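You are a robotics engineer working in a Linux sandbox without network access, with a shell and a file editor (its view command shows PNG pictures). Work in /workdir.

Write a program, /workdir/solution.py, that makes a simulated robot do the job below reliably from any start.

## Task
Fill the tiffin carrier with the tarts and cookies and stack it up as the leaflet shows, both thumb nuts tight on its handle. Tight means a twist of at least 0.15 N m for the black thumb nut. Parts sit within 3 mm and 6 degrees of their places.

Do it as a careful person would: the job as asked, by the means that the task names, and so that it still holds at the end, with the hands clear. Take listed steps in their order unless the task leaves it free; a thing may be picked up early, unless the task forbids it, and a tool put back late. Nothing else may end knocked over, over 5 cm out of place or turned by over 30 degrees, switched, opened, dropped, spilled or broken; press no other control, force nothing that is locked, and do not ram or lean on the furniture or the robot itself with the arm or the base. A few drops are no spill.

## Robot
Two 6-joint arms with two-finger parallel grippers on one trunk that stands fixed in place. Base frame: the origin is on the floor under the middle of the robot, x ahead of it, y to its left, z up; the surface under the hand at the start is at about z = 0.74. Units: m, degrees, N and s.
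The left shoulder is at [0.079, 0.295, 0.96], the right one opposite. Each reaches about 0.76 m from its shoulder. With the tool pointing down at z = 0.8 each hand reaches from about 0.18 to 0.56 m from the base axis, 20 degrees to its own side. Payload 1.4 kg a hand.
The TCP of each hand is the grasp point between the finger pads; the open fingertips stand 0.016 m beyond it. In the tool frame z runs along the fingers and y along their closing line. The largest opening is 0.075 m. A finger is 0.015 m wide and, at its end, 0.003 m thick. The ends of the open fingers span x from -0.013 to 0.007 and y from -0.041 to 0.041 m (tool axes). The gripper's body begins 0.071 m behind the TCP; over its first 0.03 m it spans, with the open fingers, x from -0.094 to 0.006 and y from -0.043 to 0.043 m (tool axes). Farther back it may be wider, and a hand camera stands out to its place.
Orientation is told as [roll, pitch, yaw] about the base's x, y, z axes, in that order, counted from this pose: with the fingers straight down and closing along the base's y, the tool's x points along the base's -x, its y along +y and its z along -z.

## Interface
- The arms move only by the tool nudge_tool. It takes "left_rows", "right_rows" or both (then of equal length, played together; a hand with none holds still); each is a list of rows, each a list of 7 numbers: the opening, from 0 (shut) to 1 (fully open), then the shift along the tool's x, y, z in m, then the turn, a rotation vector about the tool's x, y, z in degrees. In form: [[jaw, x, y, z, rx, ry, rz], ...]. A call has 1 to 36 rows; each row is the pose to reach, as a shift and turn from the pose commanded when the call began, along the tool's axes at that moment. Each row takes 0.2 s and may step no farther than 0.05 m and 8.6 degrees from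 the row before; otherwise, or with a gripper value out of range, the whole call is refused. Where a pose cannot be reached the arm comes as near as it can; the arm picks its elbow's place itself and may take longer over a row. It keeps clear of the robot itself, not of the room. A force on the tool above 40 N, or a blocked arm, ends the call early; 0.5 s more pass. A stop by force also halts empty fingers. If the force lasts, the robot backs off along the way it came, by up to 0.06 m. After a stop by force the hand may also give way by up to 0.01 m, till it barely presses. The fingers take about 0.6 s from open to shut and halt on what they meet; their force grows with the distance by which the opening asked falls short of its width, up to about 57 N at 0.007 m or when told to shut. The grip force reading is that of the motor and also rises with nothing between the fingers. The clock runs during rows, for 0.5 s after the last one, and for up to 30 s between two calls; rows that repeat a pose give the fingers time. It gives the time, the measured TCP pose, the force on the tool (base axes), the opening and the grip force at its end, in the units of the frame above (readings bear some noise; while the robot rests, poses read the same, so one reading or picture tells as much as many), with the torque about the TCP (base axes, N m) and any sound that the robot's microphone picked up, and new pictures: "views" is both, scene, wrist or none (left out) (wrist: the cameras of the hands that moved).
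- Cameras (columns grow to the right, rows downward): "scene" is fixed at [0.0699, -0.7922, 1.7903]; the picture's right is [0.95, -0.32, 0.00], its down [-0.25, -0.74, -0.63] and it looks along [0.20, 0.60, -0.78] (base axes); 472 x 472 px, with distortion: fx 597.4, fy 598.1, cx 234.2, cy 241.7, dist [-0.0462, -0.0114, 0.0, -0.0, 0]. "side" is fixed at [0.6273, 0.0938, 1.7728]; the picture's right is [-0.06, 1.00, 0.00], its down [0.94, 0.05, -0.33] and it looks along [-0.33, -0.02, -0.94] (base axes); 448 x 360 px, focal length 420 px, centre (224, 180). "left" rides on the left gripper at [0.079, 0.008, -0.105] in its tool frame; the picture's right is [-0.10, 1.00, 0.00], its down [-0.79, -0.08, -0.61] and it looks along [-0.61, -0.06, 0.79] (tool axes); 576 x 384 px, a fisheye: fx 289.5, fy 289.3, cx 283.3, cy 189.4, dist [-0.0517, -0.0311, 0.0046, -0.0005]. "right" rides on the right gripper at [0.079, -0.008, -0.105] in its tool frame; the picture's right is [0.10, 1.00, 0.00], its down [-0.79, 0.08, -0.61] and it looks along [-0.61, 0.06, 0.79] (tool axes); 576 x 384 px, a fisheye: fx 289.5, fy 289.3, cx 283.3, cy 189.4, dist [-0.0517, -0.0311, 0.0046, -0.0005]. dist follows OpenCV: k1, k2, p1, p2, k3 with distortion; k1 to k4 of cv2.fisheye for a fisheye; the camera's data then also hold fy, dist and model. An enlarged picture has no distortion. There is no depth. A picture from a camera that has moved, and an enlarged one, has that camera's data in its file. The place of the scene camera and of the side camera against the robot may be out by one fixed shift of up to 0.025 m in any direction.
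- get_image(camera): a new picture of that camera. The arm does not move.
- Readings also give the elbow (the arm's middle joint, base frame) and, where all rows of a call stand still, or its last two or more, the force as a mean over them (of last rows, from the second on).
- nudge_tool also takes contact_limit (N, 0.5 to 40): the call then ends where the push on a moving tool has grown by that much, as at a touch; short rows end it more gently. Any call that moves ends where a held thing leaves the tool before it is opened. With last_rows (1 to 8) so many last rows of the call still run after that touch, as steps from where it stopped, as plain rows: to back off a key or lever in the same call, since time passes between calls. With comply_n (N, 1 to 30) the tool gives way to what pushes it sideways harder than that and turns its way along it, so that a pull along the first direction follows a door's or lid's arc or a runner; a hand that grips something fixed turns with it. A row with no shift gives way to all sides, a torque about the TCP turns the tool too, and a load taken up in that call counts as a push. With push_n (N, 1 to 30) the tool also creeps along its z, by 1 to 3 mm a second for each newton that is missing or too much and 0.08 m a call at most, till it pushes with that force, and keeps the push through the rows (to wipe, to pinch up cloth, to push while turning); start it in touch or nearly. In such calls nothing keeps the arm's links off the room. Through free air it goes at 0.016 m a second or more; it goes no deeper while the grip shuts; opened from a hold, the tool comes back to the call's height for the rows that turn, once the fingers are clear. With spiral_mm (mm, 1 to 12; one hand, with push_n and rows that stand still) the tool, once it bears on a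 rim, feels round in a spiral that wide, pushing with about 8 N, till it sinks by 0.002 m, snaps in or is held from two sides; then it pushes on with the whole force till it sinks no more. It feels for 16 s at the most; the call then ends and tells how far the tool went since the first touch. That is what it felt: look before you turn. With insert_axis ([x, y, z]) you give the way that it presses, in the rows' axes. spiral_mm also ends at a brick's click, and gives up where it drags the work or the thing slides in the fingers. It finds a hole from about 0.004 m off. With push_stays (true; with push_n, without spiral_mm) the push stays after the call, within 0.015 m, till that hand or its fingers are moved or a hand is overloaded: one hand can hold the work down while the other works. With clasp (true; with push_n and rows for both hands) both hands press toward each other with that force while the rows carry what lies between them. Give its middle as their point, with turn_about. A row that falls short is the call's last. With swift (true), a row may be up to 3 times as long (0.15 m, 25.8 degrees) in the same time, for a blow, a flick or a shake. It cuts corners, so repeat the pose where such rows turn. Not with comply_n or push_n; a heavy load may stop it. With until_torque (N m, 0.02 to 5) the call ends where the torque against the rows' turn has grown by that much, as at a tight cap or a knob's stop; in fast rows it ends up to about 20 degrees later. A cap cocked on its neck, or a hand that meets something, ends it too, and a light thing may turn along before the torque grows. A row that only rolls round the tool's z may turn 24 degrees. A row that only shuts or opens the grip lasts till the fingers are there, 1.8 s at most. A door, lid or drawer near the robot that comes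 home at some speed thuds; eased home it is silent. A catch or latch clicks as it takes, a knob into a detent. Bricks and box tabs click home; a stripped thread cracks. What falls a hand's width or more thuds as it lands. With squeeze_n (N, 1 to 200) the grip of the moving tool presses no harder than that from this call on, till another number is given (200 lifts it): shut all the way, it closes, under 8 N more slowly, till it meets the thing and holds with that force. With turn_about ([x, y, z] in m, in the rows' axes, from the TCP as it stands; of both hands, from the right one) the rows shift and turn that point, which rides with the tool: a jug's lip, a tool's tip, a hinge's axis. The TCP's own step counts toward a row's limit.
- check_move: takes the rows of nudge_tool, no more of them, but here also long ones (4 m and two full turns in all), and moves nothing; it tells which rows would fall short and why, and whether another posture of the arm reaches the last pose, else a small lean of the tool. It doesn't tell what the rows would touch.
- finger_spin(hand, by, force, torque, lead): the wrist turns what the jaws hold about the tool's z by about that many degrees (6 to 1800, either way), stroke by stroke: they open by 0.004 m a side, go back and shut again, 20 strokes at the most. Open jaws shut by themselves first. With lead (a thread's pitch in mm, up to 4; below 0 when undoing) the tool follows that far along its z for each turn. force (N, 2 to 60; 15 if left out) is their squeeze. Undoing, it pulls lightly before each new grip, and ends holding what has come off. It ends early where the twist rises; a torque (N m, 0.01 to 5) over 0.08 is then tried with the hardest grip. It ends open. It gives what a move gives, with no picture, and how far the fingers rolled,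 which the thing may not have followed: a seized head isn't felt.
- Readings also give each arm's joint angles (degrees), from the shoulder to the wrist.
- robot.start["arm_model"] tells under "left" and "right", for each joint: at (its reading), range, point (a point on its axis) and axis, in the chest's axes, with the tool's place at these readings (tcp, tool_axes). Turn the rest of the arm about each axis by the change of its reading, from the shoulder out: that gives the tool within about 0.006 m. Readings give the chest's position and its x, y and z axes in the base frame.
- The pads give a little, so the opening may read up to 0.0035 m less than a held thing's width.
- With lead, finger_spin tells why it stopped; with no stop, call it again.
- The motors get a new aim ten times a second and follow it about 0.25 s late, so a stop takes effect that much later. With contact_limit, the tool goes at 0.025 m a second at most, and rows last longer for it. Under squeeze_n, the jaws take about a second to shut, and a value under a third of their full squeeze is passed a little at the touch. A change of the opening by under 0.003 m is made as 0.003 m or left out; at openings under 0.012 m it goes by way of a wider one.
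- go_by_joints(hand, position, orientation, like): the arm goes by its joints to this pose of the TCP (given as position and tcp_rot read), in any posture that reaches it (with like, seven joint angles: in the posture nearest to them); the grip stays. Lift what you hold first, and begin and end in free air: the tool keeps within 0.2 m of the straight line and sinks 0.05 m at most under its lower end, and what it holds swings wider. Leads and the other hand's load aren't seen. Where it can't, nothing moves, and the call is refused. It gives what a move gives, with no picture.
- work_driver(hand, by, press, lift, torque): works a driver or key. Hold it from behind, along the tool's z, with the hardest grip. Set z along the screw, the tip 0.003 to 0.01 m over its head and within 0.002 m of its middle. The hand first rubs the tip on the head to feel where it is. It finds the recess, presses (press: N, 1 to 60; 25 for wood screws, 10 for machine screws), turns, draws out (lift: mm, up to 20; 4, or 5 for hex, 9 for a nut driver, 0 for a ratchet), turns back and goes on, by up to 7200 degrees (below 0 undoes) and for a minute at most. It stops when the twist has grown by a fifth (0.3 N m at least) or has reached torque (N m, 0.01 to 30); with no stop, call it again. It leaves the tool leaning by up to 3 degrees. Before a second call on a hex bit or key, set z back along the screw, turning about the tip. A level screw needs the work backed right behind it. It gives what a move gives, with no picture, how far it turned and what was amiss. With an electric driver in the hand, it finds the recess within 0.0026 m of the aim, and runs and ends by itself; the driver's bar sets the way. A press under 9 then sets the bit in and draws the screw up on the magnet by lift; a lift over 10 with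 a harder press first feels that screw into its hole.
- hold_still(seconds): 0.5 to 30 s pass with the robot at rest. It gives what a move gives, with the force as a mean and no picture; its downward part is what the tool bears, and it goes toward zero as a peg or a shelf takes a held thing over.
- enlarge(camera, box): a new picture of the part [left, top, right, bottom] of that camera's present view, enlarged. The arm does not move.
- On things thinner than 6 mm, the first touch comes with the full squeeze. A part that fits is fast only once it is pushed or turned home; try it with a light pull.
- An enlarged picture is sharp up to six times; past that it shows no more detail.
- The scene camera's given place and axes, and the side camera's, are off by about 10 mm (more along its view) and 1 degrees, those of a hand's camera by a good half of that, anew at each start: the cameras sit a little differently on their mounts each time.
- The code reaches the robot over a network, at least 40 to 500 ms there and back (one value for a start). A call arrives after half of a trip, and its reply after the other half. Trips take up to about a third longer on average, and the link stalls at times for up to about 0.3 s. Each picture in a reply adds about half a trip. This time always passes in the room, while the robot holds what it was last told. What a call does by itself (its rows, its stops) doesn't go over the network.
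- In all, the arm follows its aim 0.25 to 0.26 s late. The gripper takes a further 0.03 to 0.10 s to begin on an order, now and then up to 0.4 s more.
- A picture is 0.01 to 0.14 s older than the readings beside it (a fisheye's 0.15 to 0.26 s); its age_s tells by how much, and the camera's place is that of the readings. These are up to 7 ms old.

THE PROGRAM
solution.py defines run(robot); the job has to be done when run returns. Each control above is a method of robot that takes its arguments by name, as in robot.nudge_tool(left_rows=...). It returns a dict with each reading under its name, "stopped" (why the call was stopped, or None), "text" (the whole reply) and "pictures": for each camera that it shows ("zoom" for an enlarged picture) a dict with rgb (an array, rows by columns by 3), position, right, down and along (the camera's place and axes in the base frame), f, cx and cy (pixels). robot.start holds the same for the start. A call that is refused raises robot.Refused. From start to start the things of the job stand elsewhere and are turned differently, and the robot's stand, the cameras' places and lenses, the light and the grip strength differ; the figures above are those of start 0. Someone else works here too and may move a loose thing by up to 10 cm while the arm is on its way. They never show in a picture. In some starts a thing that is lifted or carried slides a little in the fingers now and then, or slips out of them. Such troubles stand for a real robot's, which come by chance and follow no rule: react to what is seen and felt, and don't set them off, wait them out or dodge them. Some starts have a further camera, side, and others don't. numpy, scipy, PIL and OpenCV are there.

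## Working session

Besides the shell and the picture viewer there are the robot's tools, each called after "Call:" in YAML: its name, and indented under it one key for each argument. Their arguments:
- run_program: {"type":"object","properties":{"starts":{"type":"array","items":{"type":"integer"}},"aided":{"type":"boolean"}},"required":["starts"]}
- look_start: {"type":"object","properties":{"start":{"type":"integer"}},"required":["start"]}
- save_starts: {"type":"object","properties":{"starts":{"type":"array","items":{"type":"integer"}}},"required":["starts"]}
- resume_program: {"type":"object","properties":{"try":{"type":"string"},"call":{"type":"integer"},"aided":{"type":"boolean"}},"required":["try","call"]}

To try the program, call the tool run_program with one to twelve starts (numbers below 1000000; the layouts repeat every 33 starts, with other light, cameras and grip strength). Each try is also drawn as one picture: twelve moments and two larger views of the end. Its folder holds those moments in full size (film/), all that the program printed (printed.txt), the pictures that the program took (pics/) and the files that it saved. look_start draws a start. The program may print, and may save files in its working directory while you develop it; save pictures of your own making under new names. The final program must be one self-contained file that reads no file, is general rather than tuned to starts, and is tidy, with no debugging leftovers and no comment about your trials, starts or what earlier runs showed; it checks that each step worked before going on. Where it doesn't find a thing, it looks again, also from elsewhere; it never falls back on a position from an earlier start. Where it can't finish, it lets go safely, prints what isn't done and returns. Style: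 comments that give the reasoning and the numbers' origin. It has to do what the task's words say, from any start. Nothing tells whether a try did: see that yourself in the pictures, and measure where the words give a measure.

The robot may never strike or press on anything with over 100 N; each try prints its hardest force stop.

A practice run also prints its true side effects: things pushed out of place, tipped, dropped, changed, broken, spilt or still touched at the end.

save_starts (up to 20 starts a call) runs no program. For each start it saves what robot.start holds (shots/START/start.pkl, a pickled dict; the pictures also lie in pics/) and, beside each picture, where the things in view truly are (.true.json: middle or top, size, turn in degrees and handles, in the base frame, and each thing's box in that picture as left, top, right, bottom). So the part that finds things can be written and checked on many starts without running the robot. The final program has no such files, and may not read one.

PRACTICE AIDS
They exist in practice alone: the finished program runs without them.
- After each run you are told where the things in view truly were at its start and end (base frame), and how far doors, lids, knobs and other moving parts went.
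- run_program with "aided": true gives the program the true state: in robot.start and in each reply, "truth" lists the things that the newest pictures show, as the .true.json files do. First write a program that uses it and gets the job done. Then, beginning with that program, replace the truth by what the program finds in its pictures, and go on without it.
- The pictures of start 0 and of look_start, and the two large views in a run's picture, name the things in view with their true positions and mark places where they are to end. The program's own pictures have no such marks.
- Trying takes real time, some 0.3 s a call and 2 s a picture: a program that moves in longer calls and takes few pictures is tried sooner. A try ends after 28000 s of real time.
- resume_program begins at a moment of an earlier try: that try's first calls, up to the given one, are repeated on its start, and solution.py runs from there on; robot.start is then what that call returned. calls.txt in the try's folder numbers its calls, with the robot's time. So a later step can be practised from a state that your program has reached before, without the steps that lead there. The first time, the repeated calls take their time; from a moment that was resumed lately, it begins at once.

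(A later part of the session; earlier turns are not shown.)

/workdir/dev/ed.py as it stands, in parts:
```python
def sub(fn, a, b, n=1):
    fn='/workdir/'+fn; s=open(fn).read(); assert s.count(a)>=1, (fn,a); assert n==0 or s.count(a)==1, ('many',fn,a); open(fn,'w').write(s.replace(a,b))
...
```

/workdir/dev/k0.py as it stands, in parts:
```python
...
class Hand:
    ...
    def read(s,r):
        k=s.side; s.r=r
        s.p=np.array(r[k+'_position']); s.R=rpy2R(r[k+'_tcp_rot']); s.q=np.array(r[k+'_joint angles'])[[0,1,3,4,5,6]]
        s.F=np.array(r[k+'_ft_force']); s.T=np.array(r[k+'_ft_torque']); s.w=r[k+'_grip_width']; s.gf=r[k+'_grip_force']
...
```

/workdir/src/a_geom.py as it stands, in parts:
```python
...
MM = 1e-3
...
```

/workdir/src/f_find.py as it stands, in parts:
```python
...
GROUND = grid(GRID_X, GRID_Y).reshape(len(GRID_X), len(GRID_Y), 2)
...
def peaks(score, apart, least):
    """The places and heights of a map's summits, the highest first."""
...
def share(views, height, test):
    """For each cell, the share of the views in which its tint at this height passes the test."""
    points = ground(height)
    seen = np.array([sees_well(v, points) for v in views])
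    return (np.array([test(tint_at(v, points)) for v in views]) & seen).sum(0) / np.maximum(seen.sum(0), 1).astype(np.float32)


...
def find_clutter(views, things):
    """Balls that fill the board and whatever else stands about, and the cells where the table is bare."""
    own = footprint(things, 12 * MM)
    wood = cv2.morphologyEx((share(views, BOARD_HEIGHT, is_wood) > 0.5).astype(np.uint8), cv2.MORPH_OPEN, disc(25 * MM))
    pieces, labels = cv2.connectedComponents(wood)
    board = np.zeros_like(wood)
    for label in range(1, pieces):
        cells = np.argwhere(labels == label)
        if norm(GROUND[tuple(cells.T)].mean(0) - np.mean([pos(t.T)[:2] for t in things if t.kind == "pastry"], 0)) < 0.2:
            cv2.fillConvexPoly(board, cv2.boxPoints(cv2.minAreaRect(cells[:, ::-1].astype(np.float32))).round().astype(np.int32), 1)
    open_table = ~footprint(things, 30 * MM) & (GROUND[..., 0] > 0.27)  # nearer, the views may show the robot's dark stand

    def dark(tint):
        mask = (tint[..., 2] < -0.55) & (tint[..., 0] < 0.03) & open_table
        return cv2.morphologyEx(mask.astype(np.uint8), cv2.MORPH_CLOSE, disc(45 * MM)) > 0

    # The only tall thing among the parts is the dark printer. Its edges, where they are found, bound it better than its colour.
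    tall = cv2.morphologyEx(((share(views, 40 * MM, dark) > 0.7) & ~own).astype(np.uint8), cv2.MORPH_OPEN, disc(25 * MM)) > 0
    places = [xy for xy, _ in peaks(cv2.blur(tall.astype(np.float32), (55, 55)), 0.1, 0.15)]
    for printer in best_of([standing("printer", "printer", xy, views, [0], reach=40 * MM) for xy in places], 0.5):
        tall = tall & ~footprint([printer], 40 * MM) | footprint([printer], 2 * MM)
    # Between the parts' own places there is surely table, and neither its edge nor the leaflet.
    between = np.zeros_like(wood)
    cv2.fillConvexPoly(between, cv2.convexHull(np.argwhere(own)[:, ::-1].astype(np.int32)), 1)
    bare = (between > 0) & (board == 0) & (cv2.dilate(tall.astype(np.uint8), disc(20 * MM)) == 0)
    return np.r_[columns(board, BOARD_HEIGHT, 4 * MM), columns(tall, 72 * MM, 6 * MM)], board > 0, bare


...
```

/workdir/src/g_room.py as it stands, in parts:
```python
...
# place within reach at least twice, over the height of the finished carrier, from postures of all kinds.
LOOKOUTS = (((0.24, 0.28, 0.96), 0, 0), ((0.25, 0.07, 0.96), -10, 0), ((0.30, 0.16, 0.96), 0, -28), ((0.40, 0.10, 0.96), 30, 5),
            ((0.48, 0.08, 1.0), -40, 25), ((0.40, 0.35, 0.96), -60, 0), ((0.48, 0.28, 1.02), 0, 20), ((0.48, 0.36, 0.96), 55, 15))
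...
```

```bash
cd /workdir && cat src/j_job* src/k_nuts* src/l_run*
```

```text
# ---------------------------------------------------------------------------------------------
# The job.
# ---------------------------------------------------------------------------------------------
HOLES = {"tier": 21 * MM, "lid": 0.0, "handle": 0.0, "nut": 0.0}  # how high up on a part its holes begin
IN_PLACE = 2.1 * MM  # the task's 3 mm, less the error of a fit


def stack_on(shape, kind, T):
    return Shape(*shape.solids, *[Placed(solid, T) for solid in SHAPES[kind].solids])


class Stacker(Handler):
    def __init__(self, robot):
        super().__init__(robot)
        self.filled = 0  # how many tiers have been seen to be rightly filled
        self.rounds = 0  # how often the open tier has been found wanting

    def look_at_work(self, arm):
        """Find the part in the hand and the carrier in one picture, so that the arm's errors cancel between them."""
        if not self.refit_load(arm, self.look_at_carrier(arm, arm.load)):
            raise Failed("the %s is not to be seen in the hand" % arm.load.name)

    def aim(self, arm, place, height=0.0):
        """The tool pose that brings the part in the hand height over its place in the carrier."""
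        return self.carrier.T @ raised(place, height) @ inv(arm.held)

    def misses(self, thing, place):
        """By how much each of the part's holes is off its rod's tip, in the carrier's frame."""
        holes = np.array([[ROD_X * s, 0, HOLES[thing.kind]] for s in ((0,) if thing.small else SIDES)])
        return apply(inv(self.carrier.T) @ thing.T, holes) - np.c_[apply(place, holes)[:, :2], np.full(len(holes), ROD_TOP)]

    def thread(self, arm, place):
        """Get the part's holes over the tips of the rods."""
        thing = arm.load
        tips = ROD_TOP - HOLES[thing.kind] - place[2, 3]
        self.go(arm, self.aim(arm, place, tips + 8 * MM))
        self.look_at_work(arm)
        for attempt in range(8):
            for _ in range(3):
                arm.settle(self.aim(arm, place, tips + 3 * MM), within=0.6 * MM, tries=2)
                self.look_at_work(arm)
                if norm(self.misses(thing, place)[:, :2]).max() < 0.9 * MM:
                    break
            # Press 7 mm past the tips: friction swallows 2, and the rest would take 6 N. A circling that dies away finds a hole just missed.
            radius = 3 * MM if thing.small else min(attempt, 2) * MM
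            start, d = arm.T, gap(thing.T, self.carrier.T @ raised(place, tips - 7 * MM))[:3]
            circles = radius * np.r_[0, 0, 0.6, np.linspace(1, 0.15, 16 if radius else 2), 0]
            arm.play_poses(start, [shift(*d * min(1, (k + 1) / 3)) @ shift(r * math.cos(1.1 * k), r * math.sin(1.1 * k)) @ start
                                   for k, r in enumerate(circles)])
            self.look_at_work(arm)
            if self.misses(thing, place)[:, 2].max() < -2.2 * MM:
                return
        raise Failed("the %s would not go onto the rods" % thing.name)

    def stack(self, name):
        """Put a tier, the lid or the handle on."""
        arm, place = self.fetch(name, [shift(z=LEVELS[name])], ROD_TOP - HOLES[KINDS[name]] - LEVELS[name] + 0.01)
        thing = arm.load
        self.thread(arm, place)
        for _ in range(4):
            arm.follow([self.aim(arm, place, 2 * MM)], pace=0.006, contact_limit=12)
            self.look_at_work(arm)
            if (inv(self.carrier.T) @ thing.T)[2, 3] < LEVELS[name] + 5 * MM:
                break
        arm.follow([self.aim(arm, place, -1.5 * MM)], pace=0.004)
        self.let_go(arm)
        self.loose.remove(thing)
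        self.check_stacked(arm, name)

    def check_stacked(self, arm, name):
        """See that this part lies in its place on the carrier, and count it as part of the carrier."""
        place = shift(z=LEVELS[name])
        thing = Thing(name, KINDS[name], self.carrier.T @ place)
        view = arm.look(np.r_[thing.corners(10 * MM), thing.at(self.carrier.T).corners()])
        whole = Thing("base", "base", self.carrier.T, stack_on(self.carrier.shape, thing.kind, place))
        refit(whole, view, [4, 4, 4, 0.7, 0.7, 2], steps_around(view, whole.middle, 5 * MM, 6 * MM, MM, 1.5))
        self.carrier.T, thing.T = whole.T, whole.T @ place
        refit(self.carrier, view, [1, 1, 2, 0.3, 0.3, 0.5], None, [thing])
        seen = refit(thing, view, [1, 1, 4, 2, 2, 1], grid([0], [0], span(12 * MM, MM), [0], [0], [0]), [self.carrier])
        d = gap(self.carrier.T @ place, thing.T)
        if not seen or norm(d[:3]) > 3 * MM or norm(d[3:]) > 3:
            raise Failed("the %s does not sit in its place" % thing.name)
        self.stacked.append(name)
        self.carrier.shape, self.filling = whole.shape, []

    def compartments(self):
        return [raised(T, LEVELS[self.stacked[-1]]) for T in COMPARTMENTS]

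    def put_in(self, name):
        """Put one pastry into the open tier."""
        free = [T for T in self.compartments() if all(norm(pos(T) - pos(other)) > 0.015 for other in self.filling)]
        arm, place = self.fetch(name, free, 0.04)
        thing = arm.load
        self.go(arm, self.aim(arm, place, 32 * MM))
        self.look_at_work(arm)
        arm.settle(self.aim(arm, place, 32 * MM), within=1.5 * MM)
        arm.follow([self.aim(arm, place, 4 * MM)], pace=0.008, rest=0, shake=True)
        for _ in range(3):
            self.look_at_work(arm)
            miss = norm(gap(thing.T, self.carrier.T @ place)[:2])
            arm.follow([self.aim(arm, place, 0.5 * MM)], pace=0.004, rest=0, shake=True)
            arm.settle(self.aim(arm, place, 0.5 * MM), within=0.7 * MM, tries=2)
            if miss < 1.5 * MM:
                break
        self.let_go(arm)
        thing.T = self.carrier.T @ place
        if not self.look_at_part(arm, thing):
            raise Lost("the %s is not to be seen in the tier" % name)
        self.filling.append(inv(self.carrier.T) @ thing.T)
        self.loose.remove(thing)

    def review(self):
        """Look into the open tier from above. A pastry that is off its place counts as loose again."""
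        places, found, name = self.compartments(), {}, PASTRIES[len(self.stacked) - 1]
        self.loose = [t for t in self.loose if not self.in_carrier(t)]
        tier = Thing("tier", "tier", raised(self.carrier.T, LEVELS[self.stacked[-1]]))
        for _, (arm, pose) in zip(range(3), self.viewpoints(tier.middle)):
            self.go(arm, pose, OPEN)
            self.look_at_carrier(arm, tier)
            for k, place in enumerate(places):
                upright = Thing(name, "pastry", self.carrier.T @ place)
                view = arm.look(upright.corners(12 * MM))
                seen, score, lead = examine(upright, view, [self.carrier])
                if lead < 0.1:  # from straight above, a chocolate tart looks much the same either way up
                    seen = upright
                if score > max(0.3, found.get(k, (0,))[0]) and self.refit_standing(seen, view, [self.carrier]):
                    found[k] = score, inv(self.carrier.T) @ seen.T
            if sum(score > 0.45 for score, _ in found.values()) >= max(len(self.filling), 1):
                break
        # Each round of setting straight may disturb another pastry, so the bar comes down toward the task's own.
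        allowed, self.filling = min(IN_PLACE + 0.25 * MM * self.rounds, 2.8 * MM), []
        for k, (_, T) in found.items():
            if lean(T) < 6 and norm(pos(T) - pos(places[k])) < allowed:
                self.filling.append(T)
            else:
                self.loose.append(Thing(name, "pastry", self.carrier.T @ T))
                self.loose[-1].examined = True
        self.filled = len(self.stacked) - (len(self.filling) < 4)

    def fill(self, name):
        """A piece of work on the open tier: the next pastry, or the check of all four."""
        if len(self.filling) < 4:
            return self.put_in(name)
        self.review()
        self.rounds = self.rounds + 1 if len(self.filling) < 4 else 0
        if self.rounds > 6:
            raise Failed("the %s pastries do not all sit in their places" % name)
# ---------------------------------------------------------------------------------------------
# The nuts. Each hand turns the nut on its own side, in strokes about the rod with the fingers
# tilted, so that the hand passes over the handle and stays in its own half.
# ---------------------------------------------------------------------------------------------
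NUT_OPENING = 32 * MM
NUT_SEAT = shift(ROD_X, 0, LEVELS["nut"])
STROKE_STEP = 7.5
PITCH = 1 * MM  # as measured: six turns take a nut from the top of the thread to its seat
# Twists as read (N m). A free nut reads 0.05, for the joints' friction, give or take 0.025. A light grip of 12 N
# slips at 0.15, before the carrier would turn along. Tight is the task's 0.15 beyond free, and as much again to be safe.
LIGHT, HARD, SNUG, TIGHT = 12, 45, 0.125, 0.31


def stroke_table():
    """For each tilt, the tool's poses round a nut, clockwise, and which of them clear the handle and the other hand."""
    shape = stack_on(stack_on(SHAPES["base"], "lid", shift(z=LEVELS["lid"])), "handle", shift(z=LEVELS["handle"]))
    balls, hand, table = shape.balls[norm(shape.balls[:, :2] - [ROD_X, 0]) > 13 * MM], Gripper.at(NUT_OPENING), {}
    for tilt in (35, 42, 50, 60):
        poses = np.array([Grasp((0, 0, 12), yaw, tilt, 6.5, 0, 0).T for yaw in np.arange(360, 0, -STROKE_STEP)])
        table[tilt] = poses, np.array([hand.clearance(T, balls) > 3 * MM and apply(T, hand.corners)[:, 0].min() > 6 * MM
                                       for T in NUT_SEAT @ poses])
    return table


STROKES = stroke_table()


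def own_end(arm, T):
    """The carrier's pose T, turned by half if need be, so that this arm's rod is on its x axis."""
    return T if (T[1, 0] > 0) == (arm.side == "left") else T @ turn(z=180)


def best_stroke(arm, T):
    """The tool's poses, in the nut's frame, along the best stroke on a carrier at T; and its length in degrees."""
    best = 0, []
    for tilt, (poses, clear) in STROKES.items():
        world = own_end(arm, T) @ NUT_SEAT @ poses
        run = []
        for pose, ok in zip(poses, clear & (np.minimum(arm.margin(world), arm.margin(raised(world, 0.025))) > 6)):
            run = run + [pose] if ok else []
            # Past 100 degrees a stroke gains little, and a steep hand sees and feels better than a flat one.
            worth = min(STROKE_STEP * (len(run) - 1), 100) * (1 - tilt / 100)
            if worth > best[0]:
                best = worth, run
    return best[1]


class Fastener(Stacker):
    def __init__(self, robot):
        super().__init__(robot)
        self.nuts = {}  # for each arm, the height of its nut on the rod
        self.seated = self.tight = False

    def stroke_length(self, T):
        return STROKE_STEP * (min(len(best_stroke(arm, T)) for arm in self.arms) - 1)

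    def seat_base(self):
        """A hand can't turn a nut that lies far off behind the handle, so such a base is first set nearer and crosswise."""
        base = self.carrier
        present = self.stroke_length(base.T)
        if present >= 60 and base.T[0, 3] < 0.55:
            self.seated = True
            return
        takes, best = self.takes(base, base.T), Move()
        for cost, place in self.free_places(base, {90 + d: (d / 15) ** 2 for d in span(30, 5)}, 12):
            if self.stroke_length(place) >= min(present + 15, 60):
                best = min(best, self.best_move(base, takes, place @ SYMMETRIES["base"], HOVER, cost), key=lambda m: m.cost)
        if best.arm:
            self.pick(base, best)
            self.put_down(best.arm, best.end)
            if not self.look_at_part(best.arm, base):
                raise Lost("the base is not where it was set down")
        self.seated = True

    def nut_of(self, arm):
        return Thing("nut", "nut", own_end(arm, self.carrier.T) @ shift(ROD_X, 0, self.nuts[arm]))

    def things(self, but=None):
        return super().things(but) + [self.nut_of(arm) for arm in self.nuts]

    def start_nut(self):
        """Slip a nut over a free rod, down to where the thread begins."""
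        seats = {arm: inv(self.carrier.T) @ own_end(arm, self.carrier.T) @ NUT_SEAT for arm in self.arms if arm not in self.nuts}
        arm, place = self.fetch("nut", list(seats.values()), 0.025)
        owner, thing = min(seats, key=lambda a: norm(pos(seats[a]) - pos(place))), arm.load
        self.thread(arm, place)
        # It slides on by 8 mm.
        arm.play_poses(arm.T, [raised(arm.T, -d) for d in np.arange(1, 5) * MM])
        self.let_go(arm)
        self.loose.remove(thing)
        self.nuts[owner] = ROD_TOP - 8 * MM
        if not self.look_at_nut(arm, owner) or self.nuts[owner] > ROD_TOP - 3 * MM:
            del self.nuts[owner]
            raise Lost("the nut did not stay on its rod")

    def look_at_nut(self, arm, owner):
        """Measure how high the owner's nut is on its rod, and tell whether it is there at all."""
        view = self.look_at_carrier(arm, self.nut_of(owner))
        nut = self.nut_of(owner)
        seen = refit(nut, view, [0.4, 0.4, 3, 0.3, 0.3, 0.3], grid([0], [0], span(8 * MM, 0.5 * MM), [0], [0], [0]), [self.carrier])
        self.nuts[owner] = (inv(self.carrier.T) @ nut.T)[2, 3]
        return seen

    def stroke_poses(self, arm, most):
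        """The middle part, most degrees long at the most, of the best stroke on this arm's nut."""
        run = best_stroke(arm, self.carrier.T)
        if len(run) < 3:
            raise Failed("the %s hand cannot turn its nut" % arm.side)
        count = min(len(run), 1 + round(most / STROKE_STEP))
        return [self.nut_of(arm).T @ T for T in run[(len(run) - count) // 2:][:count]]

    def straddle(self, arm, most):
        """Set the open fingers about the arm's nut at the beginning of a stroke, and give the stroke."""
        first = self.stroke_poses(arm, most)[0]
        d = gap(arm.T, first)
        if norm(d[:3]) > 8 * MM or norm(d[3:]) > 12:
            self.route(arm, raised(first, 25 * MM), NUT_OPENING)
            self.look_at_nut(arm, arm)
            arm.follow([self.stroke_poses(arm, most)[0]], pace=0.008, rest=0, shake=True)
        if not self.look_at_nut(arm, arm):
            raise Failed("the nut is not to be seen on its rod")
        poses = self.stroke_poses(arm, most)
        arm.follow([poses[0]], pace=0.008, rest=0, shake=True)
        arm.settle(poses[0], within=0.8 * MM, tries=2)
        return poses

    @staticmethod
    def twist(arm):
        return arm.reply[arm.side + "_ft_torque"][2]

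    def run_down(self):
        """Spin the nuts down with a light grip till they are snug.

        One nut seated well ahead of the other would tip the lid up at the other rod, so the higher one goes next.
        """
        last_turns = dict.fromkeys(self.arms, 0.0)  # made where the seat seems less than a turn away
        for _ in range(60):
            arm = max((arm for arm in self.arms if last_turns[arm] < 2), key=self.nuts.get, default=None)
            if not arm:
                return
            poses = self.straddle(arm, 100)
            turns, free_turns = STROKE_STEP * (len(poses) - 1) / 360, (self.nuts[arm] - LEVELS["nut"]) / PITCH - 0.8
            for _ in range(np.clip(int(free_turns / turns), 1, 4)):
                arm.opening = 0
                arm.play_poses(poses[0], poses + poses[-1:] * 2, squeeze_n=LIGHT)
                if free_turns < 0:
                    last_turns[arm] += 2 if self.twist(arm) > SNUG else turns
                arm.opening = NUT_OPENING
                arm.play_poses(poses[-1], poses[::-1])
                self.nuts[arm] -= turns * PITCH
        raise Failed("the nuts do not go down their threads")

    def hold_nut(self, arm):
        """Take hold of the arm's nut at the beginning of a short stroke, and give the stroke."""
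        poses = self.straddle(arm, 55)
        arm.grip(0, squeeze_n=LIGHT)
        if abs(arm.width - 22.5 * MM) > 3 * MM:
            raise Failed("the %s hand did not close on its nut" % arm.side)
        return poses

    def wrench(self, arm, poses):
        """Turn the held nut step by step along the stroke, let go of it, and tell whether it came tight."""
        arm.grip(0, squeeze_n=HARD)
        for k in range(1, len(poses)):
            arm.play_poses(poses[k - 1], [poses[k]] * 3)
            tight = self.twist(arm) > TIGHT
            if tight:
                break
        arm.play_poses(poses[k], [poses[k - 1]] * 2)  # the wrist is wound up by more than this step
        arm.opening = NUT_OPENING
        arm.play_poses(poses[k - 1], poses[k - 1:k] * 2 + poses[k - 1::-1])
        return tight

    def tighten(self):
        """Tighten each nut while the other hand holds the carrier by the other; then try the first one again."""
        strokes = {arm: self.hold_nut(arm) for arm in self.arms}
        for arm in (*self.arms, self.arms[0]):
            for _ in range(8):
                tight = self.wrench(arm, strokes[arm])
                strokes[arm] = self.hold_nut(arm)
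                if tight:
                    break
            else:
                raise Failed("the %s nut does not come tight" % arm.side)
        for arm in self.arms:
            arm.grip(NUT_OPENING)
            arm.follow([raised(arm.T, 25 * MM)], pace=0.01)

    def fasten(self):
        for arm in self.arms:
            self.park(arm)
        self.run_down()
        self.tighten()
        self.tight = True


# ---------------------------------------------------------------------------------------------
# The whole job, and getting over setbacks.
# ---------------------------------------------------------------------------------------------
SETBACKS = 7  # a step is given up after so many


class Job(Fastener):
    def open_steps(self):
        """The leaflet's steps that are still to do, each in words and as a piece of work toward it."""
        steps = [(self.carrier, "finding the parts", self.first_survey), (self.seated, "setting the base ready", self.seat_base)]
        for k, name in enumerate(LARGE):
            steps.append((name in self.stacked, "the %s" % (name + " tier" if name in TIERS else name), partial(self.stack, name)))
            if name in TIERS:
                steps.append((self.filled > k, "the four %s pastries" % PASTRIES[k], partial(self.fill, PASTRIES[k])))
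        steps += [(len(self.nuts) == 2, "putting on the nuts", self.start_nut), (self.tight, "tightening the nuts", self.fasten)]
        return [(words, work) for done, words, work in steps if not done]

    def still_held(self, arm):
        """Whether the part is between the fingers yet, if not as it was taken."""
        arm.play([np.eye(4)] * 3)
        seen = self.refit_load(arm, arm.look(arm.load.corners(15 * MM)), reach=12 * MM)
        if arm.opening == 0:
            return arm.width > max(arm.grasp.width - 4 * MM, 1.2 * MM)
        return seen or arm.reply[arm.side + "_grip_force"] > 1.5

    def empty_hands(self):
        for arm in self.arms:
            if arm.load and not self.still_held(arm):
                fallen, arm.load = arm.load, None
                fallen.T = flat([*pos(fallen.T)[:2], TABLE], heading(fallen.T[:3, 0]))
            if arm.opening == 0 and not arm.load:
                arm.grip(min(arm.width + 9 * MM, OPEN))
        for arm in self.arms:
            if arm.load:
                move = self.move_aside(arm.load, [Move(0.0, arm, arm.grasp)])
                if not move.arm:
                    raise Failed("there is no place to set the %s down" % arm.load.name)
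                self.put_down(arm, move.end)

    def recover(self, sway):
        """Set down what is held and find out how things stand, on the table and on the carrier."""
        self.empty_hands()
        if not self.carrier:
            return
        self.survey(sway)
        for name in LARGE[len(self.stacked):][:1]:
            # The part that is due and isn't on the table may have slid down the rods.
            if self.filled >= min(len(self.stacked), 3) and all(t.name != name for t in self.loose):
                self.check_stacked(self.go_to_see(raised(self.carrier.T, LEVELS[name] + 0.01)), name)
        if self.stacked and self.stacked[-1] in TIERS:
            self.review()
        if "handle" in self.stacked:
            for owner in self.arms:
                self.nuts.setdefault(owner, ROD_TOP - 8 * MM)
                if not self.look_at_nut(self.go_to_see(self.nut_of(owner).T), owner):
                    del self.nuts[owner]

    def go_to_see(self, T):
        for arm, pose in self.viewpoints(pos(T)):
            self.go(arm, pose, OPEN)
            return arm
        raise Failed("no hand can get a view of the carrier")

    def do(self, troubles):
        """Work through the steps; troubles are the errors that count as a setback."""
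        setbacks, sound = {}, True
        while self.open_steps():
            words, work = self.open_steps()[0]
            try:
                if sound:
                    work()
                else:
                    self.recover(sway=setbacks.get(words, 1) % 3 - 1)
                sound = True
            except troubles as trouble:
                print("Setback with %s: %s." % (words, trouble))
                setbacks[words], sound = setbacks.get(words, 0) + 1, False
                if setbacks[words] > SETBACKS:
                    return

    def withdraw(self, troubles):
        for action in [self.empty_hands] * 3 + [partial(self.park, arm) for arm in self.arms]:
            try:
                action()
            except troubles as trouble:
                print("Setback in withdrawing: %s." % trouble)


def run(robot):
    job, troubles = Job(robot), (Failed, robot.Refused)
    job.do(troubles)
    job.withdraw(troubles)
    undone = [words for words, _ in job.open_steps()]
    print("Not done: %s." % ", ".join(undone) if undone else "The carrier is filled and stacked, and both nuts are tight.")
```

```bash
cd /workdir && cat dev/hook0.py dev/hook1.py dev/x15.py dev/ed.py dev/v.py dev/r0.py dev/plan.py dev/sv.py; sed -n 1,80p dev/s0.py
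```

```text
# ---- development only ----
import pickle, time
np.set_printoptions(suppress=True, linewidth=200, precision=2)
CALLS = open('calls.log', 'w') if 'STARTS' not in globals() and 'Fake' not in globals() and 'src' not in globals() else None
class Spy:
    def __init__(s, robot, start=None, n=0):
        s.robot = robot; s.start = start or robot.start; s.Refused = robot.Refused; s.n = n
    def __getattr__(s, name):
        if name.startswith('__') or name == 'robot': raise AttributeError(name)
        def f(**kw):
            r = getattr(s.robot, name)(**kw); s.n += 1; s.last = r
            if name == 'nudge_tool':
                for q in ('left', 'right'):
                    if q + '_rows' in kw: CALLS.write('%d %s rows %d pos %s rot %s F %s w %.1f gf %.1f %s\n' % (s.n, q, len(kw[q + '_rows']), r[q + '_position'], r[q + '_tcp_rot'], r[q + '_ft_force'], r[q + '_grip_width'] * 1000, r[q + '_grip_force'], {k: v for k, v in kw.items() if 'rows' not in k} or '')); CALLS.flush()
            odd = [l for l in r['text'].split('\n') if l and not l.startswith(('t:', 'left_', 'right_', 'chest ', 'left joints allow', 'right joints allow', 'stops so far'))]
            if odd and name not in ('enlarge', 'get_image'): print('  [%d %s] %s' % (s.n, name, ' | '.join(odd)[:400]))
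            return r
        return f
SHOTS = []
def overlay(view, things, name, others=True):
    im = view.rgb.copy()
    im[view.blocked > 0] = im[view.blocked > 0] * 0.7 + np.array([0, 0, 60])
    for k, t in enumerate(things):
        X = apply(t.T, t.outline(view, [o for o in things if o is not t and others], spacing=4)[0])
        for a in view.project(X): cv2.circle(im, tuple(np.round(a * 16).astype(int)), 13, [(0, 255, 0), (255, 0, 255), (0, 255, 255)][k % 3], -1, cv2.LINE_AA, 4)
    cv2.putText(im, name, (4, 14), 0, 0.5, (255, 0, 0), 1, cv2.LINE_AA)
    cv2.imwrite('o_%s.jpg' % name, im[..., ::-1], [1, 92])
    return im
def d6(A, B):
    d = gap(A, B); return np.r_[d[:3] * 1000, d[3:]]
def p6(T): return np.r_[pos(T) * 1000, Rotation.from_matrix(T[:3, :3]).as_euler('xyz', degrees=True)]
def state(a, tag=''):
    r = a.reply; print(tag, 'n', a.robot.n, 'T', p6(a.T @ TOOL_DOWN), 'F', r[a.side + '_ft_force'], 'Tq', r[a.side + '_ft_torque'], 'w', a.width, r[a.side + '_grip_force'])
# ---- development only: logging and checkpoints ----
import os, glob, builtins
VERBOSE = False
RESUME = None
LOG = open('log.txt', 'w')
def log(*a): builtins.print(*a, file=LOG); LOG.flush()
_print = builtins.print
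def print(*a, **k): log(*a)
def f1(x): return ' '.join('%.1f' % v for v in np.ravel(x))
CUR = {}
def make(robot):
    if RESUME:
        J, n, start = pickle.load(open(RESUME, 'rb')); spy = Spy(robot, start, n)
        for a in J.arms: a.robot = spy; a.take(robot.start)
    else:
        J = Job(Spy(robot))
    CUR['J'] = J; return J
def checkpoint(J):
    spy = J.arms[0].robot; keep = [(a.robot, a.reply) for a in J.arms]
    for a in J.arms: a.robot = None; a.reply = None
    try: open('ck_%04d.pkl' % spy.n, 'wb').write(dumps((J, spy.n, spy.start)))
    finally:
        for a, (r, q) in zip(J.arms, keep): a.robot = r; a.reply = q
import io, sys, types
_mod = types.ModuleType('sol'); sys.modules['sol'] = _mod
for _k, _c in list(globals().items()):
    if isinstance(_c, type) and _c.__module__ == Thing.__module__ and _k != 'Thing': _c.__module__ = 'sol'; setattr(_mod, _k, _c)
Thing.__module__ = 'sol'; _mod.Thing = Thing
dumps = pickle.dumps
def N(): return CUR['J'].arms[0].robot.n
_fit = fit
def fit(thing, views, spread, others=(), steps=None, blur=0.7 * MM):
    T, s = _fit(thing, views, spread, others, steps, blur); CUR['fit'] = T, s; return T, s
_refit = refit
def refit(thing, view, spread, steps, others=()):
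    T0 = thing.T; ok = _refit(thing, view, spread, steps, others); T, s = CUR['fit']
    log('   %d fit %s %.2f d %s%s' % (N(), thing.name, s, f1(d6(T0, T)), '' if ok else '  FAILED'))
    tr = CUR['J'].arms[0].robot.last.get('truth'); C = CUR['J'].carrier
    if tr and thing.kind == 'pastry':
        tr = tr['things'] if isinstance(tr, dict) else tr
        base = [t for t in tr if 'base' in t['name']]; m = apply(T, [0, 0, .0107])
        if base: CUR['base'] = np.array(base[0]['centre']) - [0, 0, .063]
        if 'base' in CUR and norm(m[:2] - pos(C.T)[:2]) < .07:
            e = min(((m - pos(C.T)) - (np.array(t['centre']) - CUR['base']) for t in tr), key=norm); w = unit(m - view.eye)
            log('        vs truth %s along %.1f' % (f1(e * 1000), e @ w * 1000))
    view.drawn = getattr(view, 'drawn', []) + [thing.at(T)]
    overlay(view, view.drawn[-3:], '%04d' % N())
    return ok
_examine = examine
def examine(thing, view, others=()):
    t0 = time.time(); r = _examine(thing, view, others); overlay(view, [r[0]], '%04d' % N())
    d = dict(view.__dict__, arm=types.SimpleNamespace(table_tint=view.arm.table_tint), edge_maps={}, log=None, drawn=[])
    open('e_%04d_%d.pkl' % (N(), len(glob.glob('e_%04d*' % N()))), 'wb').write(dumps((thing, d, others, r)))
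    log('   %d examine %s doubt %.2f -> %s lean %.0f score %.2f lead %.2f d %s (%.1fs)' % (N(), thing.name, thing.doubt, r[0].name, lean(r[0].T), r[1], r[2], f1((r[0].middle - thing.middle) * 1000), time.time() - t0)); return r
def wrap_method(cls, name, before=None, after=None):
    f = getattr(cls, name)
    def g(s, *a, **k):
        if before: before(s, *a, **k)
        t0 = time.time(); r = f(s, *a, **k); CUR['dt'] = time.time() - t0
        if after: after(s, r, *a, **k)
        return r
    setattr(cls, name, g)
_follow = Arm.follow
def follow(a, path, *p, **k):
    r = _follow(a, path, *p, **k); d = d6(path[-1] @ shift(*TIP), a.T @ shift(*TIP))
    CALLS.write('      follow %s off %s\n' % ('shake' if k.get('shake') else '', f1(d))); return r
Arm.follow = follow
def yt(T): return 'yaw %.0f tilt %.0f' % (heading(np.cross(T[:3, 1], UP)), math.degrees(math.atan2(T[:3, 2] @ unit(np.cross(T[:3, 1], UP)), -T[2, 2])))
wrap_method(Handler, 'pick', lambda s, t, m: log(' %d pick %s at %s lean %.0f %s cost %.1f %s -> %s' % (N(), t.name, f1(pos(t.T) * 1000), lean(t.T), m.arm.side, m.cost, yt(m.start @ m.grasp.T), m.end is not None and '%s lean %.0f %s' % (f1(pos(m.end) * 1000), lean(m.end), yt(m.end @ m.grasp.T)))))
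wrap_method(Arm, 'grip', None, lambda a, r, o, *p, **k: log('   %d grip %.1f -> %.1f F %.1f' % (N(), o * 1000, a.width * 1000, a.reply[a.side + '_grip_force'])))
wrap_method(Handler, 'refit_load', None, lambda s, r, a, v, **k: log('      in hand', f1(d6(inv(a.grasp.T), a.held))))
wrap_method(Stacker, 'misses', None, lambda s, r, t, p: log('      misses', f1(r * 1000)))
def inside_truth(J):
    tr = J.arms[0].robot.last.get('truth')
    if not tr: return ''
    tr = tr['things'] if isinstance(tr, dict) else tr
    base = [t for t in tr if 'base' in t['name']]
    if not base: return 'no base of %d' % len(tr)
    B = inv(flat(base[0]['centre'], base[0]['yaw'])); P = [apply(B, t['centre']) * 1000 for t in tr if 'tart' in t['name'] or 'cookie' in t['name']]
    return 'TRUE base %s %s offs %s' % (base[0]['centre'][:2], base[0]['yaw'], f1([norm(abs(p[:2]) - 22.3) for p in P if norm(p[:2]) < 55]))
wrap_method(Fastener, 'look_at_nut', None, lambda s, r, a, o: log('      nut %s %.2f carrier %s %s' % (o.side, s.nuts[o] * 1000, f1(p6(s.carrier.T)), inside_truth(s))))
wrap_method(Stacker, 'look_at_work', None, lambda s, r, a: a.load.kind != 'pastry' and log('      ', inside_truth(s)))
wrap_method(Job, 'stroke_poses', None, lambda s, r, a, m: CUR.__setitem__('stroke', '%s %s .. %s' % (a.side, yt(r[0]), yt(r[-1]))))
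wrap_method(Job, 'straddle', None, lambda s, r, a, m: log('    stroke', CUR['stroke']))
_tw = Job.twist
def twist(arm): r = _tw(arm); log('      twist %s %.3f w %.1f %s F %s' % (arm.side, r, arm.width * 1000, yt(arm.T), f1(arm.reply[arm.side + '_ft_force']))); return r
Job.twist = staticmethod(twist)
wrap_method(Room, 'take_stock', None, lambda s, r, f: log(' stock', f1(p6(s.carrier.T)[[0, 1, 5]]), '; '.join('%s %s %.2f' % (t.name, f1(pos(t.T) * 1000), t.doubt) for t in s.loose)))
for _n in ('put_in', 'stack', 'review', 'start_nut', 'run_down', 'seat_base', 'first_survey', 'recover', 'tighten'):
    wrap_method(Job, _n, (lambda n: lambda s, *a, **k: (checkpoint(s) if n != 'first_survey' else 0, log('=====', n, [x for x in a if isinstance(x, str)], N())))(_n))
wrap_method(Job, 'review', None, lambda s, r, *a: log('   filling', ' | '.join(f1(pos(T) * 1000) for T in s.filling), ' off:', ' | '.join(f1(pos(inv(s.carrier.T) @ t.T) * 1000) for t in s.loose if s.in_carrier(t))))
def print(*a, **k):
    log(*a)
    if str(a[0]).startswith(('Setback', 'Not done', 'The carrier')): _print(N(), *a)
def run(robot):
    job, troubles = make(robot), (Failed, robot.Refused)
    if globals().get('BEFORE'): BEFORE(job)
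    job.do(troubles)
    job.withdraw(troubles)
    undone = [words for words, _ in job.open_steps()]
    print("Not done: %s." % ", ".join(undone) if undone else "The carrier is filled and stacked, and both nuts are tight.")
def sub(fn, a, b, n=1):
    fn='/workdir/'+fn; s=open(fn).read(); assert s.count(a)>=1, (fn,a); assert n==0 or s.count(a)==1, ('many',fn,a); open(fn,'w').write(s.replace(a,b))
def between(fn, a, b, new):
    fn='/workdir/'+fn; s=open(fn).read(); i=s.index(a); j=s.index(b,i) if b else len(s); open(fn,'w').write(s[:i]+new+s[j:])
import sys, cv2, numpy as np
run=sys.argv[1]; ids=sys.argv[2].split(','); nc=int(sys.argv[3]) if len(sys.argv)>3 else 3; sc=float(sys.argv[4]) if len(sys.argv)>4 else 1
ims=[cv2.imread('/workdir/runs/%s/o_%04d.jpg'%(run,int(i))) for i in ids]
ims=[cv2.resize(i,None,fx=sc,fy=sc,interpolation=cv2.INTER_AREA) for i in ims]
h=max(i.shape[0] for i in ims); w=max(i.shape[1] for i in ims); nr=-(-len(ims)//nc)
W=np.zeros((nr*h,nc*w,3),np.uint8)
for k,i in enumerate(ims): W[k//nc*h:k//nc*h+i.shape[0],k%nc*w:k%nc*w+i.shape[1]]=i
cv2.imwrite('/tmp/a.png',W); print(W.shape)
exec(open('/workdir/dev/s0.py').read())
def pics_of(run):
    out=[]
    for f in sorted(glob.glob('/workdir/runs/%s/pics/*.json'%run)):
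        b=f.split('/')[-1]
        if b.startswith('000') or not b.endswith(('left.json','right.json')): continue
        if len(out)>=14: break
        p=json.load(open(f)); p['rgb']=cv2.imread(f[:-4]+'png')[...,::-1].copy(); out.append((b[4:-5],p))
    return out
def start_of(i): return pickle.load(open('/workdir/shots/%d/start.pkl'%i,'rb'))
# offline run of the whole plan with perfect senses: python dev/plan.py layouts...
exec(open('/workdir/dev/r0.py').read())
import os
CK = {int(p.split('start')[1].split('/')[0]): p.split('/')[-2] for p in glob.glob('/workdir/runs/03[578]_start*/ck_0030.pkl')}
CK[18] = '037_start18'
def data_of(i):
    if i in CK: return start_of(i), pics_of(CK[i])[:14]
    st, S = survey_of(i); return st, [(s, p) for s, _, p in S]
def surveyed(i):
    fn = '/tmp/J%d.pkl' % i
    if os.path.exists(fn): return pickle.load(open(fn, 'rb'))
    st, P = data_of(i)
    J = Job(Fake(st)); J.tour = lambda sway: [(J.arms[s == 'right'], p) for s, p in P]
    J.first_survey(); del J.tour
    for a in J.arms: a.robot = None
    for k, c in list(globals().items()):
        if isinstance(c, type) and c.__module__ in ('__main__', 'builtins', 'x') and k in vars(_mod) and k != 'Fake':
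            try: c.__module__ = 'sol'
            except TypeError: pass
    pickle.dump(J, open(fn, 'wb')); return J
OUT = []
def stub():
    def follow(a, path, *p, **k):
        a.angles = a.angles_for(path[-1])
        if a.margin(np.array(path)).min() < -3: OUT.append('[margin %.0f]' % a.margin(np.array(path)).min())
        if a.load: a.load.T = a.T @ a.held
        return True
    Arm.follow = follow; Arm.settle = lambda *a, **k: None; Arm.look = lambda *a, **k: None; Arm.play_poses = lambda *a, **k: True
    def grip(a, o, **k): a.opening = o; a.width = o or CUR['w']
    Arm.grip = grip
    Handler.look_at_part = Handler.refit_load = lambda *a, **k: True; Stacker.look_at_work = lambda *a: None
    def inspect(s, arm, t):
        real = [x for x in CUR['tr'] if x['name'] in NAMES and norm(t.middle[:2] - x['centre'][:2]) < .016]
        if real: t.name, t.doubt = NAMES[real[0]['name']], 0
        elif t.name != 'nut' or t.doubt > SURE: s.loose.remove(t); OUT.append('mirage')
        t.examined = True
    Handler.inspect = inspect
    pick = Handler.pick
    def pick2(s, t, m):
        CUR['w'] = m.grasp.width; ex = t.examined; p = pos(t.T)
        r = pick(s, t, m)
        if r: OUT.append('%s%s%s:%.0f' % (t.name[:4], m.arm.side[0].upper(), '' if m.end is not None and norm(pos(m.end)[:2] - pos(s.carrier.T)[:2]) < .07 else '>', m.cost) + ('(%.0f,%.0f %s)' % (p[0] * 1000, p[1] * 1000, yt(m.start @ m.grasp.T)) if m.cost > 14 else ''))
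        return r
    Handler.pick = pick2
    def put_down(s, arm, place):
        t = arm.load; s.go(arm, raised(place, HOVER) @ inv(arm.held)); arm.follow([place @ inv(arm.held)]); s.let_go(arm); t.T, t.examined = place, True
    Handler.put_down = put_down
    def thread(s, arm, place): s.go(arm, s.aim(arm, place, ROD_TOP - HOLES[arm.load.kind] - place[2, 3] + 8 * MM)); arm.follow([s.aim(arm, place, ROD_TOP - HOLES[arm.load.kind] - place[2, 3] - 4 * MM)])
    Stacker.thread = thread
    def check(s, arm, name): s.stacked.append(name); s.carrier.shape, s.filling = stack_on(s.carrier.shape, KINDS[name], shift(z=LEVELS[name])), []
    Stacker.check_stacked = check
    def review(s): s.go_to_see(raised(s.carrier.T, LEVELS[s.stacked[-1]] + .015)); s.filled = len(s.stacked)
    Stacker.review = review
    Fastener.look_at_nut = lambda *a: True
    def fasten(s):
        for a in s.arms: s.park(a)
        for a in s.arms: s.straddle(a, 100)
        OUT.append('stroke %s' % [STROKE_STEP * (len(best_stroke(a, s.carrier.T)) - 1) for a in s.arms]); s.tight = True
    Fastener.fasten = fasten
CUR = {}
if __name__ == '__main__':
    ids = [int(a) for a in sys.argv[1:]]; Js = [surveyed(i) for i in ids]; stub()
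    for i, J in zip(ids, Js):
        OUT.clear(); t0 = time.time(); tr = CUR["tr"] = truth(i); errs = []
        for t in tr:
            n = NAMES.get(t['name']) or ('base' if 'base' in t['name'] else t['name'].split()[0]); c = [x for x in (J.carrier, *J.loose) if x.name == n]
            e = min([norm(x.middle[:2] - t['centre'][:2]) for x in c] + [9]) * 1000
            if e > 14: errs.append('%s missed' % n)
        counts = [int(sum(t.name == n and t.doubt < SURE for t in J.loose)) for n in (*PASTRIES, 'nut', 'lid', 'handle')]
        try:
            while J.open_steps(): J.open_steps()[0][1]()
        except Failed as e: OUT.append('FAILED %s %s' % (e, [(t.name, (pos(t.T)[:2] * 1000).round().tolist()) for t in J.loose if t.name in str(e)]))
        print(i, counts if counts != [4, 4, 4, 2, 1, 1] else '', errs or '', ' '.join(OUT), '%.0fs' % (time.time() - t0), flush=True)
__name__='x'; exec(open('/workdir/dev/plan.py').read())
for i in map(int, sys.argv[1:]):
    J=surveyed(i); out=[]; used=[]
    for t in truth(i):
        n = NAMES.get(t['name']) or ('base' if 'base' in t['name'] else t['name'].split()[0])
        x=min((J.carrier,*J.loose),key=lambda x:norm(x.middle[:2]-t['centre'][:2])); e=norm(x.middle[:2]-t['centre'][:2])*1000; used.append(x)
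        if e>12: out.append('MISSED %s %s'%(n,t['centre']))
        elif x.name!=n or x.doubt>.2: out.append('%s%s %.2f'%(n[:4],'' if x.name==n else ' as '+x.name,x.doubt))
    print(i,len(truth(i)),out,'extra',['%s %s %.2f'%(x.name[:4],(pos(x.T)[:2]*1000).round(),x.doubt) for x in J.loose if x not in used and x.name not in('lid','handle') and (x.doubt<.3 or x.name=='nut')],[n for n in ('lid','handle') if all(x.name!=n for x in J.loose)],flush=True)
import pickle, sys, numpy as np, cv2, json, time
exec(open('/workdir/dev/src_all.py').read()) if False else None
import glob
src = ''.join(open(f).read() for f in sorted(glob.glob('/workdir/src/*.py')))
exec(compile(src, 'src', 'exec'))
exec(compile(open('/workdir/dev/hook0.py').read(), 'hook0', 'exec'))
STARTS = [0,2,3,4,5,7,11,12,14,17,22,26]
def truth(i):
    T={}
    for c in ['scene','side','left','right']:
        try:
            for t in json.load(open('/workdir/shots/%d/pics/000_%s.true.json'%(i%33,c)))['things']: T[(t['name'],tuple(t['centre']))]=t
        except FileNotFoundError: pass
    return list(T.values())
def sheet(ims,nc,fn='/tmp/a.png',sc=1):
    if sc!=1: ims=[cv2.resize(i,None,fx=sc,fy=sc,interpolation=cv2.INTER_AREA if sc<1 else cv2.INTER_CUBIC) for i in ims]
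    h=max(i.shape[0] for i in ims); w=max(i.shape[1] for i in ims); nr=-(-len(ims)//nc)
    W=np.zeros((nr*h,nc*w,3),np.uint8)
    for k,i in enumerate(ims): W[k//nc*h:k//nc*h+i.shape[0],k%nc*w:k%nc*w+i.shape[1]]=i if i.ndim==3 else i[...,None]
    cv2.imwrite(fn,W[...,::-1])
class Fake:
    def __init__(s, start): s.start = start
def survey_of(i, run='024'):
    return pickle.load(open('/workdir/runs/%s_start%d/survey.pkl' % (run, i), 'rb'))
def loaded(i, run='024'):
    st, S = survey_of(i, run)
    arms=[Arm(Fake(st), s) for s in ('left','right')]
    for a in arms: a.find_mount([p for q,_,p in S if q==a.side])
    return arms, [arms[s=='right'].view_of(p,OPEN) for s,_,p in S]
def mosaic(views, h=0.0):
    P=ground(h); st=np.array([np.where(sees_well(v,P)[...,None], v.sample(v.rgb, v.project(P)).astype(np.float32), np.nan) for v in views])
    import warnings
    with warnings.catch_warnings():
        warnings.simplefilter('ignore'); return np.ascontiguousarray(np.nan_to_num(np.nanmedian(st,0)).astype(np.uint8))
def aligned(i, run='024'):
    arms,views=loaded(i, run)
    set_errors(arms,views,np.concatenate([e/ERROR_SPREAD for e,m in pickle.load(open('/tmp/cal%d.pkl'%i,'rb'))]))
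    for a in arms: find_table_tint(a,views)
    return arms,views
def close_of(i, run='025'):
    D=pickle.load(open('/workdir/runs/%s_start%d/close.pkl'%(run,i),'rb')); arms={s:Arm(Fake(D['start']),s) for s in('left','right')}
    for a,(e,m,t) in zip(arms.values(),D['cal']): a.set_errors(e); a.mount=m; a.table_tint=t
    return D,arms
NAMES = {'baked pineapple tart': 'pineapple', 'chocolate tart': 'chocolate', 'cashew cookie': 'cashew'}
def mock(i, cls=None):
    R = (cls or Room)(Fake(pickle.load(open('/workdir/shots/%d/start.pkl' % (i % 33), 'rb'))))
    for t in truth(i):
        if 'base' in t['name']: R.carrier = Thing('base', 'base', flat([*t['centre'][:2], TABLE], t['yaw']))
        elif 'tier' in t['name']: R.loose.append(Thing(t['name'].split()[0], 'tier', flat([*t['centre'][:2], TABLE], t['yaw'])))
        elif t['name'] in NAMES: R.loose.append(Thing(NAMES[t['name']], 'pastry', flat([*t['centre'][:2], t['centre'][2] - .0107]))); R.loose[-1].tilt = t['tilt']
    return R
def stacked_shape(n):
    parts = [('tier', .008), ('tier', .038), ('tier', .068), ('lid', .0975), ('handle', .1055)][:n]
    return Shape(*SHAPES['base'].solids, *[Placed(x, shift(z=z)) for k, z in parts for x in SHAPES[k].solids])
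import types
_mod = types.ModuleType('sol'); sys.modules['sol'] = _mod
for _k, _c in list(globals().items()):
    if isinstance(_c, type): setattr(_mod, _k, _c)
def ck(run, n): return pickle.load(open('/workdir/runs/%s/ck_%04d.pkl' % (run, n), 'rb'))[0]
def yt(T): return 'yaw %.0f tilt %.0f' % (heading(np.cross(T[:3, 1], UP)), math.degrees(math.atan2(T[:3, 2] @ unit(np.cross(T[:3, 1], UP)), -T[2, 2])))
```

```bash
cd /workdir && python - <<'EOF'
exec(open('dev/ed.py').read())
sub('src/g_room.py','((0.30, 0.16, 0.96), 0, -28)','((0.28, 0.2, 0.96), 0, -15)')
sub('src/f_find.py','''    places = [xy for xy, _ in peaks(cv2.blur(tall.astype(np.float32), (55, 55)), 0.1, 0.15)]
''','''    dim = share(views, 60 * MM, lambda tint: (tint[..., 2] < -0.3) & (tint[..., 0] < 0.05)) * (GROUND[..., 0] > 0.27)
    places = [xy for xy, _ in peaks(cv2.blur(dim, (55, 55)), 0.07, 0.2)[:4]]
''')
EOF
rm -f /tmp/J*.pkl
export OMP_NUM_THREADS=1
(timeout 550 python dev/plan.py 17 27 23 18 > /tmp/p1.txt 2>&1 &
timeout 550 python dev/plan.py 26 32 1 25 > /tmp/p2.txt 2>&1 ; wait); cat /tmp/p1.txt /tmp/p2.txt
```

```text
17   greeL:5 pineR:5 pineR:16(707,-90 yaw 24 tilt 47) pineR:8 pineR:8 yellR:1 chocR:3 chocL:3 chocR:6 chocR:7 pinkL:10 cashL:3 cashR:3 cashR:9 cashR:10 lidL:2 handR:1 nutR:29(711,-36 yaw 40 tilt 55) nutL:1 stroke [90.0, 97.5] 30s
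27   greeL:3 pineL:5 pineL:6 pineL:11 pineL:11 yellL:1 chocL:3 chocL:3 chocL:6 chocL:10 pinkL:3 cashL:4 cashL:5 cashL:7 FAILED no hand can bring the cashew to its place [('cashew', [706.0, 11.0])] 18s
23   baseL>:6 greeL:2 pineR:6 pineR:9 pineR:5 pineR:9 yellL:1 chocR:3 chocL:4 chocL:8 chocL:7 pinkL:2 cashR:3 cashL:3 cashR:6 cashR:6 lidL:1 handL:1 nutL:0 nutR:1 stroke [105.0, 105.0] 30s
18   greeL:3 pineR:5 pineR:6 pineR:7 pineR:9 yellR:1 chocL:3 chocR:3 chocR:7 chocR:7 pinkL:1 cashR:3 cashL:3 cashR:6 cashR:8 lidL:1 handL:1 nutL:1 nutR:1 stroke [105.0, 105.0] 28s
26 [4, 3, 4, 2, 1, 1]  baseL:5 greeL:4 pineL:5 pineR:7 pineL:9 pineL:11 yellL:1 chocL:4 chocL:3 chocR:9 chocR:10 pinkL:1 cashL:3 cashR:4 cashR:6 cashR:9 lidL:1 handL:2 nutL:1 nutR:1 stroke [97.5, 90.0] 22s
32   baseR:2 greeL:4 pineR:5 pineL:5 pineR:6 pineR:9 yellR:1 chocR:3 chocR:6 chocL:5 chocR>:6 chocR:4 pinkL:1 cashL:8 cashR:3 cashR:6 cashR:6 lidL:1 handR:1 nutR:1 nutR:1 stroke [105.0, 105.0] 43s
1   greeL:2 pineR:4 pineR:6 pineL:5 pineR:9 yellL:1 chocR:3 chocL:3 chocL:7 chocR:7 pinkL:1 cashL:3 cashR:5 cashL:6 cashR:7 lidL:1 handL:1 nutL:1 nutL:5 [margin -7] stroke [105.0, 105.0] 34s
25   greeL:3 pineR:5 pineL:5 pineR:6 pineR:9 yellL:1 chocR:3 chocR:4 chocR:4 chocR:6 pinkL:1 cashR:3 cashR:4 cashL:5 cashR:6 lidL:1 handL:1 nutR:2 nutL:2 stroke [105.0, 105.0] 29s
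```

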